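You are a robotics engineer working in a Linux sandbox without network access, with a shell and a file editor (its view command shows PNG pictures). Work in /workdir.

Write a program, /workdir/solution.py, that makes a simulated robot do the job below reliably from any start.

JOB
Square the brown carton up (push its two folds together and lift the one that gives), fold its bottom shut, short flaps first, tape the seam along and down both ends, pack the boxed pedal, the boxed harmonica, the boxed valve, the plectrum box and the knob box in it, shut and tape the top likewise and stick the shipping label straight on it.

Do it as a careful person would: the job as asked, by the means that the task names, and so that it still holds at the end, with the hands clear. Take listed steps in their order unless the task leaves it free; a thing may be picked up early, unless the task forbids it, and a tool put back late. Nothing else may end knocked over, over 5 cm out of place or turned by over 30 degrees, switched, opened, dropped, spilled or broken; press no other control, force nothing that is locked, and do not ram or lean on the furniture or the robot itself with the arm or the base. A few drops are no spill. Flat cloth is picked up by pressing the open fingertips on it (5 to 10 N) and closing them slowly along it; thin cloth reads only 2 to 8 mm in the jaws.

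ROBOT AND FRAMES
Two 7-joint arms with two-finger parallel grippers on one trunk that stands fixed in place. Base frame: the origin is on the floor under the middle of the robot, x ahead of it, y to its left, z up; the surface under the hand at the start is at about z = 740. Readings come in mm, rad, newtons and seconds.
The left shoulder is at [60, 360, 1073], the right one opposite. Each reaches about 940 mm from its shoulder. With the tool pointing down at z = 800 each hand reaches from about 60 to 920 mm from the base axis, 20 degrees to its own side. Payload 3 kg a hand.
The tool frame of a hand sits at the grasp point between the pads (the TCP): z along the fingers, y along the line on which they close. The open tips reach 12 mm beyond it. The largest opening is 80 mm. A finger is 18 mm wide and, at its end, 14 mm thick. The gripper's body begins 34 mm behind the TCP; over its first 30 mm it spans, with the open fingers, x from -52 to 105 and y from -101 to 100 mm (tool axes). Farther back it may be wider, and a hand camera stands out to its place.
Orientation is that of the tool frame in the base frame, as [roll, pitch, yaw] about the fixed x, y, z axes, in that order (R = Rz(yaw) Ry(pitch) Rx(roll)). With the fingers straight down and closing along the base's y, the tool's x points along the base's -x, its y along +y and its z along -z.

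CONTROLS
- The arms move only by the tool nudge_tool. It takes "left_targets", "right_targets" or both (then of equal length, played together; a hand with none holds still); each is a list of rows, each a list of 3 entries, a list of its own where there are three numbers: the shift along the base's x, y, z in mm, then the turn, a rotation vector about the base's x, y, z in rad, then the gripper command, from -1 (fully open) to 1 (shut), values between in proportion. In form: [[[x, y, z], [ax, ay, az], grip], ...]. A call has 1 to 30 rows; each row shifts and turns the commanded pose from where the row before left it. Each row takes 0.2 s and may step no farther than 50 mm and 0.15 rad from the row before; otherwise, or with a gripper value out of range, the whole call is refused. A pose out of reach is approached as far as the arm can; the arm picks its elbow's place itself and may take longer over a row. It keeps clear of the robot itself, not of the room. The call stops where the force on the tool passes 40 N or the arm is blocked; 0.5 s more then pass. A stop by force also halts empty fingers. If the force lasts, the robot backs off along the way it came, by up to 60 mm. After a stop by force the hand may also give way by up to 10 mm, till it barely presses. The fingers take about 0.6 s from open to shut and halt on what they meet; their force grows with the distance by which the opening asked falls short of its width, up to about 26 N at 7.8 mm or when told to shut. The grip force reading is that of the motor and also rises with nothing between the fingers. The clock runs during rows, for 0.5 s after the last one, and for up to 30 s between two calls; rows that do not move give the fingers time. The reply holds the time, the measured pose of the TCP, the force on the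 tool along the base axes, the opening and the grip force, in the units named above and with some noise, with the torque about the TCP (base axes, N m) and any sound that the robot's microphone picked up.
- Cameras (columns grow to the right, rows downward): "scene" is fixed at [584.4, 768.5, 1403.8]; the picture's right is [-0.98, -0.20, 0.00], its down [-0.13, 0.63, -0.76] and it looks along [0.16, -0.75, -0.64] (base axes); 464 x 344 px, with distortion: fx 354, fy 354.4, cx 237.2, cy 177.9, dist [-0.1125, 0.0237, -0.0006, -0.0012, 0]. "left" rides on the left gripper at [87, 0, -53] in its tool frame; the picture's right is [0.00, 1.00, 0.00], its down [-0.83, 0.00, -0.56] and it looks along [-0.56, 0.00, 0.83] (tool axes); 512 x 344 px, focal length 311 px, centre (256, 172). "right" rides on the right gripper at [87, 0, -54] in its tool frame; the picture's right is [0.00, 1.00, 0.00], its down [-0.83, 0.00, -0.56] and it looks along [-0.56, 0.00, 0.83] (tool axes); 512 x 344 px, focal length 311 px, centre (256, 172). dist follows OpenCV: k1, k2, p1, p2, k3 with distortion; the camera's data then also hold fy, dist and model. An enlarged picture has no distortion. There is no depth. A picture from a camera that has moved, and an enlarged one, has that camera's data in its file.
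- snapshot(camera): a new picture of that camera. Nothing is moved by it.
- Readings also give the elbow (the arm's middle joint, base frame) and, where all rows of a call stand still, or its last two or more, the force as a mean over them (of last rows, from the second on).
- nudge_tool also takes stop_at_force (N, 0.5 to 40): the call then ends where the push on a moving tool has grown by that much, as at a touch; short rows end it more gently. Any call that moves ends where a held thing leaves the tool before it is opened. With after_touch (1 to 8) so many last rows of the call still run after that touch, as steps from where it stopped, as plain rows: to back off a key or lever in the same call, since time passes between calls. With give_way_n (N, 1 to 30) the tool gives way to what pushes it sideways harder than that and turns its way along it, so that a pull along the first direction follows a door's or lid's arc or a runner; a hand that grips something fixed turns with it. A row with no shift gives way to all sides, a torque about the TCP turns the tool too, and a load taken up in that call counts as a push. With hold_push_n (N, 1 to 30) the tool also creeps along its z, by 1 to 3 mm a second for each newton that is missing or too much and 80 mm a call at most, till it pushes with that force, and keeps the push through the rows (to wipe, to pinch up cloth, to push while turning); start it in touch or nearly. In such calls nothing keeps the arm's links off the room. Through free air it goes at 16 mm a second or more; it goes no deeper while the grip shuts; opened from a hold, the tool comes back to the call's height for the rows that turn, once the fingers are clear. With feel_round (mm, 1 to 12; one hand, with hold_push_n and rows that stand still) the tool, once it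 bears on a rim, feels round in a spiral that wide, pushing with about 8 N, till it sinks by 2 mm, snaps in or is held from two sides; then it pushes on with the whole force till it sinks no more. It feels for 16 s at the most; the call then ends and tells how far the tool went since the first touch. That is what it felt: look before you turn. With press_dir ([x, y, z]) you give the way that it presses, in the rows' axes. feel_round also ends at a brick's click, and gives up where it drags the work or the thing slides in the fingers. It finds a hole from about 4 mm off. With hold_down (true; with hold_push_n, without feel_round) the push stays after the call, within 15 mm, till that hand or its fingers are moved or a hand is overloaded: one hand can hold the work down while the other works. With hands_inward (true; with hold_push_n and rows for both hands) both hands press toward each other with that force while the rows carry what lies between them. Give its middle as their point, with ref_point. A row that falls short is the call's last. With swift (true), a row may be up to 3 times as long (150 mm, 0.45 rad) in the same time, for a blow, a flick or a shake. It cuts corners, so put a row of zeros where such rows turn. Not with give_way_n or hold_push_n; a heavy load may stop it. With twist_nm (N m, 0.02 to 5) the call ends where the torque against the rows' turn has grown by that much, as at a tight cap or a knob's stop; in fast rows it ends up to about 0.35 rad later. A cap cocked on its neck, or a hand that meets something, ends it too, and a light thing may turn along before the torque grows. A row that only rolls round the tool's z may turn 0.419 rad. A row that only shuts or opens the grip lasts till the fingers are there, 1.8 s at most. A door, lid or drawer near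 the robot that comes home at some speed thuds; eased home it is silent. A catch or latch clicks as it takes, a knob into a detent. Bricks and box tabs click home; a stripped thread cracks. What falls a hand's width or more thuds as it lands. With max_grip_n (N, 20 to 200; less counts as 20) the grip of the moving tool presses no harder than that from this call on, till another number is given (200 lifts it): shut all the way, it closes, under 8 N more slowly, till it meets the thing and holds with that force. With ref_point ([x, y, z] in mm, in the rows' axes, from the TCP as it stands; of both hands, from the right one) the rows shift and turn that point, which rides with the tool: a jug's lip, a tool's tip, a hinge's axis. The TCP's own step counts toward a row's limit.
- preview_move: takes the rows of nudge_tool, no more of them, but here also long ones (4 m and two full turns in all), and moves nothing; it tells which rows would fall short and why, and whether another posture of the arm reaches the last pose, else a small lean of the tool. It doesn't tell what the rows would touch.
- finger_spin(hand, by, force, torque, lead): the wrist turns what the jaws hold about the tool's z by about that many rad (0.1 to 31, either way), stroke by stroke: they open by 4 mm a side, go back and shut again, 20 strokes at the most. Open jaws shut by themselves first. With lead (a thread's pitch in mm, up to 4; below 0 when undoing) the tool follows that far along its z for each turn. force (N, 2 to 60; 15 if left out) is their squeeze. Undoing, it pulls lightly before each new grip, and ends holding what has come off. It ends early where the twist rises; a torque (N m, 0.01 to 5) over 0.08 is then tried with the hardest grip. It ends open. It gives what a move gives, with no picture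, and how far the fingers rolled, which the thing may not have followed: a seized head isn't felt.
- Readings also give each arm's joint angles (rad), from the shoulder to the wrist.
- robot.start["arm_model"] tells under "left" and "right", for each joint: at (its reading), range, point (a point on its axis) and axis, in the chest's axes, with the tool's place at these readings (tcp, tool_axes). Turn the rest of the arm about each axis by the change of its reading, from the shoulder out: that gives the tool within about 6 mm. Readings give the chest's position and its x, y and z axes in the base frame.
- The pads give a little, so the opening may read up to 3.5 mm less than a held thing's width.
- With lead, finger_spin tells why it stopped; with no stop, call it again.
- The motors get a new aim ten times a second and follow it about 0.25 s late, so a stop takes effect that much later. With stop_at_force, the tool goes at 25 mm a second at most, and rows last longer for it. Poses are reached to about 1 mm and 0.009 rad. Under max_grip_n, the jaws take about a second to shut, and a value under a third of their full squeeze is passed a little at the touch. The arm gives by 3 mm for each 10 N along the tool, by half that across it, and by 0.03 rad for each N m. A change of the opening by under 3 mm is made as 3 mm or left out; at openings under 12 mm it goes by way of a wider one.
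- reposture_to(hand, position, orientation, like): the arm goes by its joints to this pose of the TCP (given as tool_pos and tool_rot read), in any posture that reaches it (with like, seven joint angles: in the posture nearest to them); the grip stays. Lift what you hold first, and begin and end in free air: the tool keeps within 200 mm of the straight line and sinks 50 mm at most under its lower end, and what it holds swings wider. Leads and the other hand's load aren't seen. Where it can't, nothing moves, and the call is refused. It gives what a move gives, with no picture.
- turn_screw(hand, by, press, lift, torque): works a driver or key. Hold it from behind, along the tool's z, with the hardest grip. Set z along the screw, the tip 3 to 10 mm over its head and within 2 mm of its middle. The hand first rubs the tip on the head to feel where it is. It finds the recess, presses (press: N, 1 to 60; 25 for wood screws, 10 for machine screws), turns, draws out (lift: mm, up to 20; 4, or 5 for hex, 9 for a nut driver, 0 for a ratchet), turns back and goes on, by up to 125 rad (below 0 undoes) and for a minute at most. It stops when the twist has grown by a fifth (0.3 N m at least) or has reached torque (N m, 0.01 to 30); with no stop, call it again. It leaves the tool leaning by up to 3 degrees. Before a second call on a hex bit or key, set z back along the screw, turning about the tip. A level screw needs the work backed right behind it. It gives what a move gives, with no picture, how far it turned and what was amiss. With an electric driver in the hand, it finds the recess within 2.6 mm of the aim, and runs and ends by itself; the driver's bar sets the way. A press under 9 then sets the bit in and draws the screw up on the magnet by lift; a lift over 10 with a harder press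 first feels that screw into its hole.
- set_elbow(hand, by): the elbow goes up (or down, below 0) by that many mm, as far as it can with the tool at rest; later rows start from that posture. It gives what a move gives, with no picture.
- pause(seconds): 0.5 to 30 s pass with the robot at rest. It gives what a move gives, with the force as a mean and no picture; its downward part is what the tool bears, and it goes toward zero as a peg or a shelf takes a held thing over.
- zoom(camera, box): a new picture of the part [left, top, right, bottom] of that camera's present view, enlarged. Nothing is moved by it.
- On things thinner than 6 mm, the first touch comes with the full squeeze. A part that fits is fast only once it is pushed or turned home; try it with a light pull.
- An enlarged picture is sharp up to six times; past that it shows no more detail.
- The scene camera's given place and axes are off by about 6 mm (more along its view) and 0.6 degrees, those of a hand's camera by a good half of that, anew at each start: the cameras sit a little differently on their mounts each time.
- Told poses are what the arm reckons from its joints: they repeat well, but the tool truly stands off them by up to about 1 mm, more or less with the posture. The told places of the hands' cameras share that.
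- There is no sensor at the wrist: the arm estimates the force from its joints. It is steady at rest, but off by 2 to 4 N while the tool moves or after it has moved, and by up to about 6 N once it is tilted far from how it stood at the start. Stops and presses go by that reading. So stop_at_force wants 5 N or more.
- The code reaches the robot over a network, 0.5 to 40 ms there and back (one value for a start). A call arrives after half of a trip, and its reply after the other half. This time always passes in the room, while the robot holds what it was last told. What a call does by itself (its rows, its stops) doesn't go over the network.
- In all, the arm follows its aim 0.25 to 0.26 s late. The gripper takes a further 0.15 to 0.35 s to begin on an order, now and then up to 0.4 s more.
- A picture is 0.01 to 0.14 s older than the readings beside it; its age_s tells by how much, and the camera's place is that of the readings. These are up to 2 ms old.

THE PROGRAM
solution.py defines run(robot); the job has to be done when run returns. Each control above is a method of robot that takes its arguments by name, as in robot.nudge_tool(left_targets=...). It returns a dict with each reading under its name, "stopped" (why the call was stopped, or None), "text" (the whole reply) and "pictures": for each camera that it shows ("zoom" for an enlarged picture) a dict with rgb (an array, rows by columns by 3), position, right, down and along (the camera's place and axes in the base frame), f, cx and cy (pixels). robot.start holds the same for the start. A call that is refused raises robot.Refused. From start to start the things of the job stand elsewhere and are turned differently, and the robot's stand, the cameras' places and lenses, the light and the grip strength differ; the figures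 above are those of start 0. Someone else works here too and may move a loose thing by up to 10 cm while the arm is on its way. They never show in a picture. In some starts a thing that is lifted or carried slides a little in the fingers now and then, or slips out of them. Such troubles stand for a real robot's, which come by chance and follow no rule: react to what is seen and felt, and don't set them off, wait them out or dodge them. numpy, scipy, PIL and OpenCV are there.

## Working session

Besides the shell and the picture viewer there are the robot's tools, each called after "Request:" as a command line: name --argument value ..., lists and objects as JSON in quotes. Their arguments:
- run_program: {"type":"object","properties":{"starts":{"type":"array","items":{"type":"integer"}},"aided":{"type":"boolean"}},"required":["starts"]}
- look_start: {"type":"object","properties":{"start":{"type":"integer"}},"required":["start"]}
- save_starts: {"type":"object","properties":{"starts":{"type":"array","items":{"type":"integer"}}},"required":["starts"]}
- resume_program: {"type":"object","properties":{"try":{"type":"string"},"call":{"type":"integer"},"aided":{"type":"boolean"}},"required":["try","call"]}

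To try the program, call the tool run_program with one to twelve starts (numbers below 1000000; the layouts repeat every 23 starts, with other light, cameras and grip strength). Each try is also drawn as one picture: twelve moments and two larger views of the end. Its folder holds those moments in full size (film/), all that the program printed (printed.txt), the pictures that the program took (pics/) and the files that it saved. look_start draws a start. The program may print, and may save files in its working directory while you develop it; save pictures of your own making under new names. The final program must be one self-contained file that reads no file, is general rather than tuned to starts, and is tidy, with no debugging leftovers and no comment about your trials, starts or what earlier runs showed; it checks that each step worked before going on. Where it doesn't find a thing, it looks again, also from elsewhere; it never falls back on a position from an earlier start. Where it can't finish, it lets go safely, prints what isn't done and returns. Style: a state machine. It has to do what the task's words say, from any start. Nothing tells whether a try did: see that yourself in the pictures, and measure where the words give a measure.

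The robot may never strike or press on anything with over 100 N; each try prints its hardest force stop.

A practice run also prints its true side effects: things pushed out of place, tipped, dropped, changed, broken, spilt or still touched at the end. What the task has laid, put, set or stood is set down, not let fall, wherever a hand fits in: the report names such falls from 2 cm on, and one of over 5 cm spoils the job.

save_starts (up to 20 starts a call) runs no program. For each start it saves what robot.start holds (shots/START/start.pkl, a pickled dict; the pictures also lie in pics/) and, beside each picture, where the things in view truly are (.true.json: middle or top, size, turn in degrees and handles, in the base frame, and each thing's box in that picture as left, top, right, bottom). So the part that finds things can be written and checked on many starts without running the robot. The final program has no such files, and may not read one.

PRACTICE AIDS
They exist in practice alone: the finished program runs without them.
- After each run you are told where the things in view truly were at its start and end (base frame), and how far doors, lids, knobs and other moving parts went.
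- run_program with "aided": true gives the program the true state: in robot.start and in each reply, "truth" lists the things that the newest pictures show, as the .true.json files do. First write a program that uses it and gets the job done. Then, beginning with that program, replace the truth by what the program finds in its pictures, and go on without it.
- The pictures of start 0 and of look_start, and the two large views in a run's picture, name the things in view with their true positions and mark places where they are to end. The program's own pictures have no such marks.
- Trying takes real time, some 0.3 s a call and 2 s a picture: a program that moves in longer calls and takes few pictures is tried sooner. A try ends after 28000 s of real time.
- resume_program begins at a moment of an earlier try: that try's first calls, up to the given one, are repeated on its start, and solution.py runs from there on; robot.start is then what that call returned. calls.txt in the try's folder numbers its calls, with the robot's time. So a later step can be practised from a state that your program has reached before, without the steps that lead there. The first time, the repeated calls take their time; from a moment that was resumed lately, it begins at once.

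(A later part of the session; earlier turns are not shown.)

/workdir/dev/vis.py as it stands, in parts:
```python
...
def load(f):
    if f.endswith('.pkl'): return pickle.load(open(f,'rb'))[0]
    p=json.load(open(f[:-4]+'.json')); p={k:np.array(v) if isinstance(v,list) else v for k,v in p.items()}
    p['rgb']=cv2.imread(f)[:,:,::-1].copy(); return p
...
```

```bash
cd /workdir
cat dev/vis.py; python3 - <<'EOF'
import json,glob,pickle,numpy as np
for s in range(40):
    t=json.load(open(glob.glob(f'shots/{s}/pics/*scene.true.json')[0])); t=t if isinstance(t,list) else t.get('things',t)
    d={x['name']:x for x in t}
    st=pickle.load(open(f'shots/{s}/start.pkl','rb'))
    f=lambda n:('%4d %4d %3d %4d'%(*d[n]['centre'],d[n]['yaw'])) if n in d else '-'*18
    print('%2d'%s,f('brown carton'),'|',f('red tape gun'),'|',f('label feeder'),'|',f('goods board'),'|',np.round(st['pictures']['scene']['position']).astype(int), st['chest position'][2])
EOF
```

```text
import pickle, json, numpy as np, cv2
def load(f):
    if f.endswith('.pkl'): return pickle.load(open(f,'rb'))[0]
    p=json.load(open(f[:-4]+'.json')); p={k:np.array(v) if isinstance(v,list) else v for k,v in p.items()}
    p['rgb']=cv2.imread(f)[:,:,::-1].copy(); return p
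def proj(p,P):
    d=np.asarray(P,float)-p['position']; z=d@p['along']; x=d@p['right']/z; y=d@p['down']/z
    if p.get('dist') is not None:
        k1,k2,p1,p2,k3=p['dist']; r=x*x+y*y; f=1+k1*r+k2*r*r+k3*r**3
        x,y=x*f+2*p1*x*y+p2*(r+2*x*x), y*f+p1*(r+2*y*y)+2*p2*x*y
    return np.stack([p['cx']+p['f']*x,p['cy']+p.get('fy',p['f'])*y],-1)
def ray(p,u,v):
    d=p['along']+(u-p['cx'])/p['f']*p['right']+(v-p['cy'])/p['f']*p['down']; return d/np.linalg.norm(d)
def onz(p,u,v,z):
    d=ray(p,u,v); return p['position']+d*(z-p['position'][2])/d[2]
def plane(p,o,a,b,na,nb,s=1.0,grid=10):
    """image of plane: columns along a, rows along b; s px per mm"""
    i,j=np.meshgrid(np.arange(int(na*s))/s,np.arange(int(nb*s))/s)
    P=np.asarray(o,float)+i[...,None]*np.asarray(a,float)+j[...,None]*np.asarray(b,float)
    uv=(proj(p,P)-0.5).astype(np.float32)
    im=cv2.remap(p['rgb'],uv[...,0],uv[...,1],cv2.INTER_CUBIC)[:,:,::-1].copy()
    if grid:
        for x in np.arange(0,na,grid):
            for y in np.arange(0,nb,grid): cv2.circle(im,(int(x*s),int(y*s)),1,(255,255,0),-1)
        ia,ib=np.argmax(np.abs(a)),np.argmax(np.abs(b))
        for x in np.arange(0,na,grid*2): cv2.putText(im,'%d'%(o[ia]+x*a[ia]),(int(x*s),10),0,0.33,(255,255,255),1)
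        for y in np.arange(grid*2,nb,grid*2): cv2.putText(im,'%d'%(o[ib]+y*b[ib]),(0,int(y*s)),0,0.33,(255,255,255),1)
    return im
 0  740   44 742  -88 |  770 -290 769    0 |  800 -450 777  -90 |  765  295 744  -90 | [ 584  768 1404] 1073.1
 1  715   24 742  -79 |  701 -331 769    0 | ------------------ |  696  276 744   84 | [ 582  617 1551] 1073.0
 2  693   17 742  -94 |  685 -330 769    3 | ------------------ |  706  243 744  -92 | [ 629  622 1570] 1073.0
 3  696   43 742  -82 |  713 -282 769   -2 | ------------------ |  715  295 744  -90 | [ 328 1029 1534] 1072.9
 4  722  151 742  -97 |  715 -184 769   -6 |  693 -348 777 -102 |  699  392 744  -88 | [ 582  867 1410] 1072.9
 5  732   76 742  -89 |  683 -280 769    0 | ------------------ |  726  295 744  -88 | [ 595  710 1486] 1073.1
 6  669   11 742  -89 |  682 -344 769    2 | ------------------ |  755  250 744   89 | [ 469 -669 1674] 1073.1
 7  693    1 742  -73 | ------------------ | ------------------ |  726  244 744  -94 | [ 256 -840 1380] 1073.0
 8  745   68 742  -89 | ------------------ | ------------------ |  720  287 744  -92 | [-156 -913 1561] 1072.9
 9  693  145 742  -82 |  705 -175 769  -10 |  786 -341 777  -90 | ------------------ | [ 400  534 1695] 1073.0
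10  655   58 742  -83 |  681 -283 769    0 | ------------------ |  736  303 744  103 | [ 595  566 1653] 1073.1
11  740   96 742  -90 |  748 -232 769    0 | ------------------ |  748  346 744  -91 | [ 607  828 1412] 1073.1
12  703  -59 742 -114 |  720 -390 769    0 | ------------------ |  710  224 744  -90 | [ 566  638 1474] 1072.9
13  734    6 742 -107 |  778 -335 769   -1 |  727 -501 777 -118 | ------------------ | [ -23 1445 2286] 1073.2
14  700   70 742  -90 |  720 -290 769    0 | ------------------ | ------------------ | [ 573  707 1482] 1072.9
15  689   53 742 -102 | ------------------ | ------------------ |  704  293 744  -91 | [ 196 -945 1785] 1073.1
16  664  -42 742  -95 | ------------------ | ------------------ | ------------------ | [ 165  886 2188] 1073.1
17  700   20 742  -90 |  720 -340 769    0 | ------------------ |  714  273 744  -89 | [ 443  -49 1852] 1072.9
18  722   60 742  -96 |  727 -288 769    1 | ------------------ |  714  295 744  -88 | [ 503   44 1832] 1072.9
19  728  106 742  -93 |  770 -240 769    0 |  841 -408 777  -68 |  728  345 744  -99 | [ 554  697 1589] 1073.1
20  696   12 742  -91 | ------------------ | ------------------ |  736  238 744  -91 | [   98 -1014  1742] 1072.7
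21  691  -43 742  -76 |  727 -390 769   -6 | ------------------ |  732  183 744  -90 | [ 476  365 1696] 1073.1
22  667   78 742  -86 | ------------------ | ------------------ |  713  297 744  -90 | [ 426 -592 1677] 1073.1
23  740   44 742  -88 |  770 -290 769    0 | ------------------ |  765  295 744  -90 | [-355 1332 2286] 1073.2
24  715   24 742  -79 |  701 -331 769    0 | ------------------ |  696  276 744   84 | [ 494 -849 1519] 1072.8
25  693   17 742  -94 |  685 -330 769    3 | ------------------ |  706  243 744  -92 | [ 636  698 1474] 1073.0
26  696   43 742  -82 |  713 -282 769   -2 | ------------------ |  715  295 744  -90 | [  -5  716 1722] 1073.1
27  722  151 742  -97 | ------------------ | ------------------ |  699  392 744  -88 | [ 376 -642 1566] 1073.0
28  732   76 742  -89 |  683 -280 769    0 | ------------------ |  726  295 744  -88 | [ 253  840 1779] 1072.9
29  669   11 742  -89 |  682 -344 769    2 | ------------------ |  755  250 744   89 | [ 237  249 1685] 1073.0
30  693    1 742  -73 |  691 -341 769    8 | ------------------ |  726  244 744  -94 | [   18 -1119  2145] 1072.8
31  745   68 742  -89 |  696 -277 769  -10 |  705 -466 777 -105 | ------------------ | [ 347  435 1692] 1072.8
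32  693  145 742  -82 |  705 -175 769  -10 | ------------------ | ------------------ | [ 414 1143 1578] 1073.0
33  655   58 742  -83 |  681 -283 769    0 | ------------------ |  736  303 744  103 | [-274 1091 1788] 1073.1
34  740   96 742  -90 |  748 -232 769    0 | ------------------ |  748  346 744  -91 | [ 651  813 1445] 1073.0
35  703  -59 742 -114 | ------------------ | ------------------ |  710  224 744  -90 | [ 223 -822 1469] 1072.9
36  734    6 742 -107 |  778 -335 769   -1 |  727 -501 777 -118 | ------------------ | [-115  914 2002] 1073.1
37  700   70 742  -90 |  720 -290 769    0 | ------------------ | ------------------ | [ 517  601 1590] 1072.9
38  689   53 742 -102 |  690 -287 769   -2 | ------------------ |  704  293 744  -91 | [ 507  668 1540] 1073.2
39  664  -42 742  -95 |  711 -388 769   -8 | ------------------ |  756  200 744  -92 | [-384 1206 2321] 1072.9
```

```bash
cd /workdir && ls && ls dev runs | head -120
```

```text
__pycache__
dev
pics
runs
shots
solution.py
start0
tmp
dev:
ana.py
e1.py
e10.py
e11.py
e12.py
e13.py
e14.py
e15.py
e16.py
e17.py
e18.py
e19.py
e2.py
e3.py
e4.py
e5.py
e6.py
e7.py
e8.py
e8b.py
e9.py
fake.py
kin.py
lib0.py
lib1.py
lib2.py
m.sh
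mk.sh
mont.py
strip.py
tail.py
vis.py

runs:
003_start0
004_start0
005_start0
006_start0
007_start0
008_start0
009_start0
010_start0
011_start0
012_start0
013_start0
014_start0
015_start0
016_start0
017_start0
018_start0
019_start0
020_start0
021_start0
022_start0
023_start0
024_start0
025_start0
026_start0
027_start0
028_start0
029_start0
030_start0
031_start0
032_start0
033_start0
034_start0
035_start0
036_start0
037_start0
038_start0
039_start0
040_start0
041_start0
```

```bash
cd /workdir && cat dev/lib1.py dev/lib2.py dev/tail.py dev/m.sh
```

```text
import math, pickle, time
import numpy as np, cv2
from scipy.spatial.transform import Rotation as Rot
np.set_printoptions(precision=1, suppress=True, linewidth=200)
DOWN = np.diag([-1., 1., -1.])
X, Y, Z = np.eye(3)
HANDS = ('left', 'right')
def V(*a): return np.array(a, float)
def unit(v):
    v = np.asarray(v, float); return v / np.linalg.norm(v)
def rot(axis, deg): return Rot.from_rotvec(unit(axis) * math.radians(deg)).as_matrix()
def sind(a): return math.sin(math.radians(a))
def cosd(a): return math.cos(math.radians(a))
def frame(z, y=None, x=None):
    z = unit(z)
    if y is not None:
        x = unit(np.cross(y, z)); y = np.cross(z, x)
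    else:
        y = unit(np.cross(z, x)); x = np.cross(y, z)
    return np.column_stack([x, y, z])
def grip_of(mm): return float(np.clip(1 - mm / 40., -1, 1))
def split(h, R):
    z = R[:, 2]; ax = np.cross(-Z, z); n = np.linalg.norm(ax)
    sw = ax / n * math.atan2(n, -z[2]) if n > 1e-9 else np.zeros(3)
    T = Rot.from_rotvec(-sw).as_matrix() @ R @ DOWN; mid = -1.45 if h == 'left' else 1.45
    return np.r_[sw, (math.atan2(T[1, 0], T[0, 0]) - mid + math.pi) % (2 * math.pi) - math.pi + mid]
def turn_path(h, R, Q, k):
    if np.linalg.norm(Rot.from_matrix(Q @ R.T).as_rotvec()) < .5 or min(R[2, 2], Q[2, 2]) > -.4 or (max(R[2, 2], Q[2, 2]) > -.4 and np.linalg.norm(Rot.from_matrix(Q @ R.T).as_rotvec()) < 2.3):
        rv = Rot.from_matrix(Q @ R.T).as_rotvec(); return [Rot.from_rotvec(rv * j / k).as_matrix() @ R for j in range(k + 1)]
    return [Rot.from_rotvec(v[:3]).as_matrix() @ Rot.from_rotvec(v[3] * Z).as_matrix() @ DOWN for v in np.linspace(split(h, R), split(h, Q), k + 1)]
def swing_len(h, R, Q):
    Rs = turn_path(h, R, Q, 8); return 8 * max(np.linalg.norm(Rot.from_matrix(b @ a.T).as_rotvec()) for a, b in zip(Rs, Rs[1:]))
class Bot:
    def __init__(s, robot):
        Bot.me = s; s.r = robot; s.last = robot.start; s.calls = 0; s.strict = True
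        s.g = {h: 1.0 if robot.start[h + '_finger_force'] > 8 else grip_of(robot.start[h + '_opening']) for h in HANDS}
        s.truth = {}; s.note(robot.start); s.cmd = {}
        for h in HANDS: s.sync(h)
    def sync(s, h): s.cmd[h] = (s.pos(h), s.R(h))
    def note(s, rep):
        for t in rep.get('truth') or []: s.truth[t['name']] = t
        if 'left_tool_pos' in rep: s.last = rep
        return rep
    def pos(s, h): return V(*s.last[h + '_tool_pos'])
    def R(s, h): return Rot.from_euler('xyz', s.last[h + '_tool_rot']).as_matrix()
    def F(s, h): return V(*s.last[h + '_force'])
    def at(s, h): return s.cmd[h][0].copy()
    def legs(s, h, wps, step, turn):
        p, R = s.cmd[h]; out = []
        for w in wps:
            q = p if w[0] is None else V(*w[0]); Q = R if len(w) < 2 or w[1] is None else w[1]
            if len(w) > 2 and w[2] is not None: s.g[h] = grip_of(w[2])
            k = max(1, math.ceil(np.linalg.norm(q - p) / step), math.ceil(1.02 * swing_len(h, R, Q) / turn))
            out.append((p, R, q, Q, s.g[h], k)); p, R = q, Q
        s.cmd[h] = (p, R)
        return out
    def go(s, left=None, right=None, step=45, turn=0.14, tail=0, say=False, **kw):
        plan = {h: s.legs(h, w if isinstance(w, list) else [w], step, turn) for h, w in (('left', left), ('right', right)) if w is not None}
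        rows = {h: [] for h in plan}
        m = max(len(v) for v in plan.values())
        for h in plan: plan[h] += [(*s.cmd[h], *s.cmd[h], s.g[h], 1)] * (m - len(plan[h]))
        for i in range(m):
            k = max(plan[h][i][5] for h in plan)
            for h in plan:
                p, R, q, Q, g, _ = plan[h][i]; Rs = turn_path(h, R, Q, k)
                rows[h] += [[((q - p) / k).tolist(), Rot.from_matrix(Rs[j + 1] @ Rs[j].T).as_rotvec().tolist(), g] for j in range(k)]
        for h in rows: rows[h] += [[[0, 0, 0], [0, 0, 0], s.g[h]]] * tail
        for a in range(0, len(next(iter(rows.values()))), 30):
            rep = s.note(s.r.nudge_tool(**{h + '_targets': rows[h][a:a + 30] for h in rows}, **kw))
            if rep['stopped']:
                for h in plan: s.sync(h)
                break
        if 'hold_push_n' in kw or 'give_way_n' in kw:
            for h in plan: s.sync(h)
        off = max(np.linalg.norm(s.pos(h) - s.at(h)) for h in plan)
        if say or off > 8 or (rep['stopped'] and 'as was asked' not in rep['stopped']): s.show(list(plan), rep)
        if s.strict and any(np.linalg.norm(s.pos(h) - s.at(h)) > 6 + 0.8 * np.linalg.norm(s.F(h)) for h in plan): raise RuntimeError([l for l in rep['text'].split('\n') if not l.startswith(('left_', 'right_', 'chest'))])
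        if rep['stopped'] and 'as was asked' not in rep['stopped'] and s.strict: raise RuntimeError(rep['stopped'])
        return rep
    def by(s, h, d, **kw): return s.go(**{h: (s.at(h) + d,)}, **kw)
    def grip(s, h, mm, **kw): return s.go(**{h: (None, None, mm)}, **kw)
    def show(s, hs, rep=None):
        rep = rep or s.last
        print('t%.0f' % rep['time_s'], *['%s p%s e%.0f F%s o%.1f' % (h[0], s.pos(h).round(), np.linalg.norm(s.pos(h) - s.at(h)), s.F(h).round(), rep[h + '_opening']) for h in hs], (rep['stopped'] or '')[:90], *[l for l in rep['text'].split('\n') if l.split(':')[0] not in rep][:2])
    def snap(s, cam, name=None, box=None):
        rep = s.note(s.r.snapshot(camera=cam) if box is None else s.r.zoom(camera=cam, box=box))
        p = rep['pictures'][cam if box is None else 'zoom']
        if name:
            cv2.imwrite(name + '.png', upright(p)[:, :, ::-1]); pickle.dump((p, rep.get('truth')), open(name + '.pkl', 'wb'))
        return p
def cam_pose(eye, target, up_hint):
    a = unit(V(*target) - V(*eye)); r = unit(np.cross(up_hint, a)); d = np.cross(a, r)
    C = np.column_stack([r, d, a]); T = np.column_stack([[0, 1, 0], [-.826, 0, -.5636], [-.5636, 0, .826]])
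    R = Rot.from_matrix(C @ T.T).as_matrix()
    return V(*eye) - R @ V(87, 0, -53.5), R
def angles(b):
    return {n.replace('brown carton ', ''): t['now'] for n, t in b.truth.items() if 'now' in t}
def report(b, name=None, cam='scene', box=(110, 70, 330, 250)):
    b.truth = {}
    b.snap(cam, name, list(box) if box and cam == 'scene' else None); c = b.truth.get('brown carton')
    print('>', name, 't%.0f' % b.last['time_s'], c and ([int(v) for v in c['centre']], c['yaw'], c['tilt']), ' '.join('%s=%.0f' % (''.join(w[0] for w in k.split()[:2]), v) for k, v in sorted(angles(b).items()) if abs(v) > .5))
def upright(p):
    k = int(np.argmax([-p['down'][2], p['right'][2], p['down'][2], -p['right'][2]]))
    return np.ascontiguousarray(np.rot90(p['rgb'], k))
def _repost(s, h, p, R, like=(0, 0.1, 0, 2.1, 0, 0.9, 0)):
    s.note(s.r.reposture_to(hand=h, position=[float(v) for v in p], orientation=Rot.from_matrix(R).as_euler('xyz').tolist(), like=list(like))); s.sync(h)
    s.cmd[h] = (V(*p), R)
Bot.repost = _repost
def parts(b):
    for n, t in b.truth.items():
        if 'carton' in n: print(n[13:], *['%s=%s' % (k[:3], v) for k, v in t.items() if k not in ('name', 'box', 'moves', 'shut_open', 'handles')])
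def ang(b, name):
    b.truth = {}
    for c in ('left', 'right'): b.snap(c)
    t = dict(b.truth); b.snap('scene', name, [110, 70, 330, 250]); c = b.truth.get('brown carton')
    print('>', name, 't%.0f' % b.last['time_s'], c and ([int(v) for v in c['centre']], c['yaw'], c['tilt']), ' '.join('%s=%.0f' % (''.join(w[0] for w in k.split()[:2]), v) for k, v in sorted(angles(b).items()) if abs(v) > .5))
def both(seq): return {h: [w[h] for w in seq] for h in HANDS}
SG = (('left', 1), ('right', -1))
def reach(h, p, R):
    d = V(60, 360 if h == 'left' else -360, 1073) - (p - 207 * R[:, 2]); a = d @ R[:, 2]
    return math.hypot(a, math.sqrt(d @ d - a * a) - 88)
def lean(h, p, R, *rest):
    ax = np.cross(V(*p) - V(60, 360 if h == 'left' else -360, 0), Z)
    for t in range(0, 40):
        if reach(h, p, rot(ax, t) @ R) < 692: break
    return (p, rot(ax, t) @ R) + rest
def zoom_on(b, name, target, half=60, cam='scene'):
    p = b.cams.setdefault(cam, None) if hasattr(b, 'cams') else None
    b.cams = getattr(b, 'cams', {})
    if p is None or cam != 'scene': p = b.cams[cam] = b.snap(cam)
    H, W = p['rgb'].shape[:2]
    d = V(*target) - p['position']; u = p['cx'] + p['f'] * (d @ p['right']) / (d @ p['along']); v = p['cy'] + p['f'] * (d @ p['down']) / (d @ p['along'])
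    u = np.clip(u, half, W - half); v = np.clip(v, half * H / W, H - half * H / W)
    b.truth = {}; b.snap(cam, name, [int(u - half), int(v - half * H / W), int(u + half), int(v + half * H / W)])
    c = b.truth.get('brown carton'); g = b.truth.get('red tape gun')
    print('>', name, 't%.0f' % b.last['time_s'], c and ([int(v) for v in c['centre']], c['yaw'], c['tilt']), ' '.join('%s=%.0f' % (''.join(w[0] for w in k.split()[:2]), v) for k, v in sorted(angles(b).items()) if abs(v) > .5 and 'wall' not in k),
          'gun', g and b.R('right').T @ (V(*g['centre']) - b.pos('right')), 'FL', b.F('left').round(), 'FR', b.F('right').round(), [n for n in b.truth if 'tape' in n and 'gun' not in n])
class Tape:
    G = rot(Y, 17.4); roller = V(-175.5, -33.3, 55.7)
    def __init__(s, b, c, psi): s.b = b; s.c = V(c[0], c[1], 0); s.psi = psi; s.T = V(-cosd(psi), sind(psi), 0); s.M = V(sind(psi), cosd(psi), 0)
    def P(s, t, m, z): return s.c + t * s.T + m * s.M + z * Z
    def gun(s, t, z, th):
        R = rot(Z, -s.psi) @ rot(Y, th - 90) @ frame(Y, x=Z) @ s.G.T
        return s.P(t, 0, z) - R @ s.roller, R
    def where(s):
        p = s.b.pos('right') + s.b.R('right') @ s.roller - s.c; F = s.b.F('right')
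        print('   roller t %.1f m %.1f z %.1f  Ft %.1f Fz %.1f o%.1f' % (p @ s.T, p @ s.M, p[2], F @ s.T, F[2], s.b.last['right_opening']), s.b.last['right_joint angles'])
_run = run
def run(robot):
    try: _run(robot)
    except RuntimeError as e: print('ERR', str(e)[:400])
    finally:
        b = Bot.me; st = {k: v for k, v in b.last.items() if k != 'pictures'}; st['truth'] = list(b.truth.values()); pickle.dump(st, open('end.pkl', 'wb'))
#!/bin/bash
# m.sh exp.py [state.pkl]  : build dev solution and dry-run it
cd /workdir; cat dev/lib1.py $(ls dev/lib2.py 2>/dev/null) $1 dev/tail.py > solution.py; python3 -m py_compile solution.py && [ -n "$2" ] && python3 dev/fake.py $2 $3
exit 0
```

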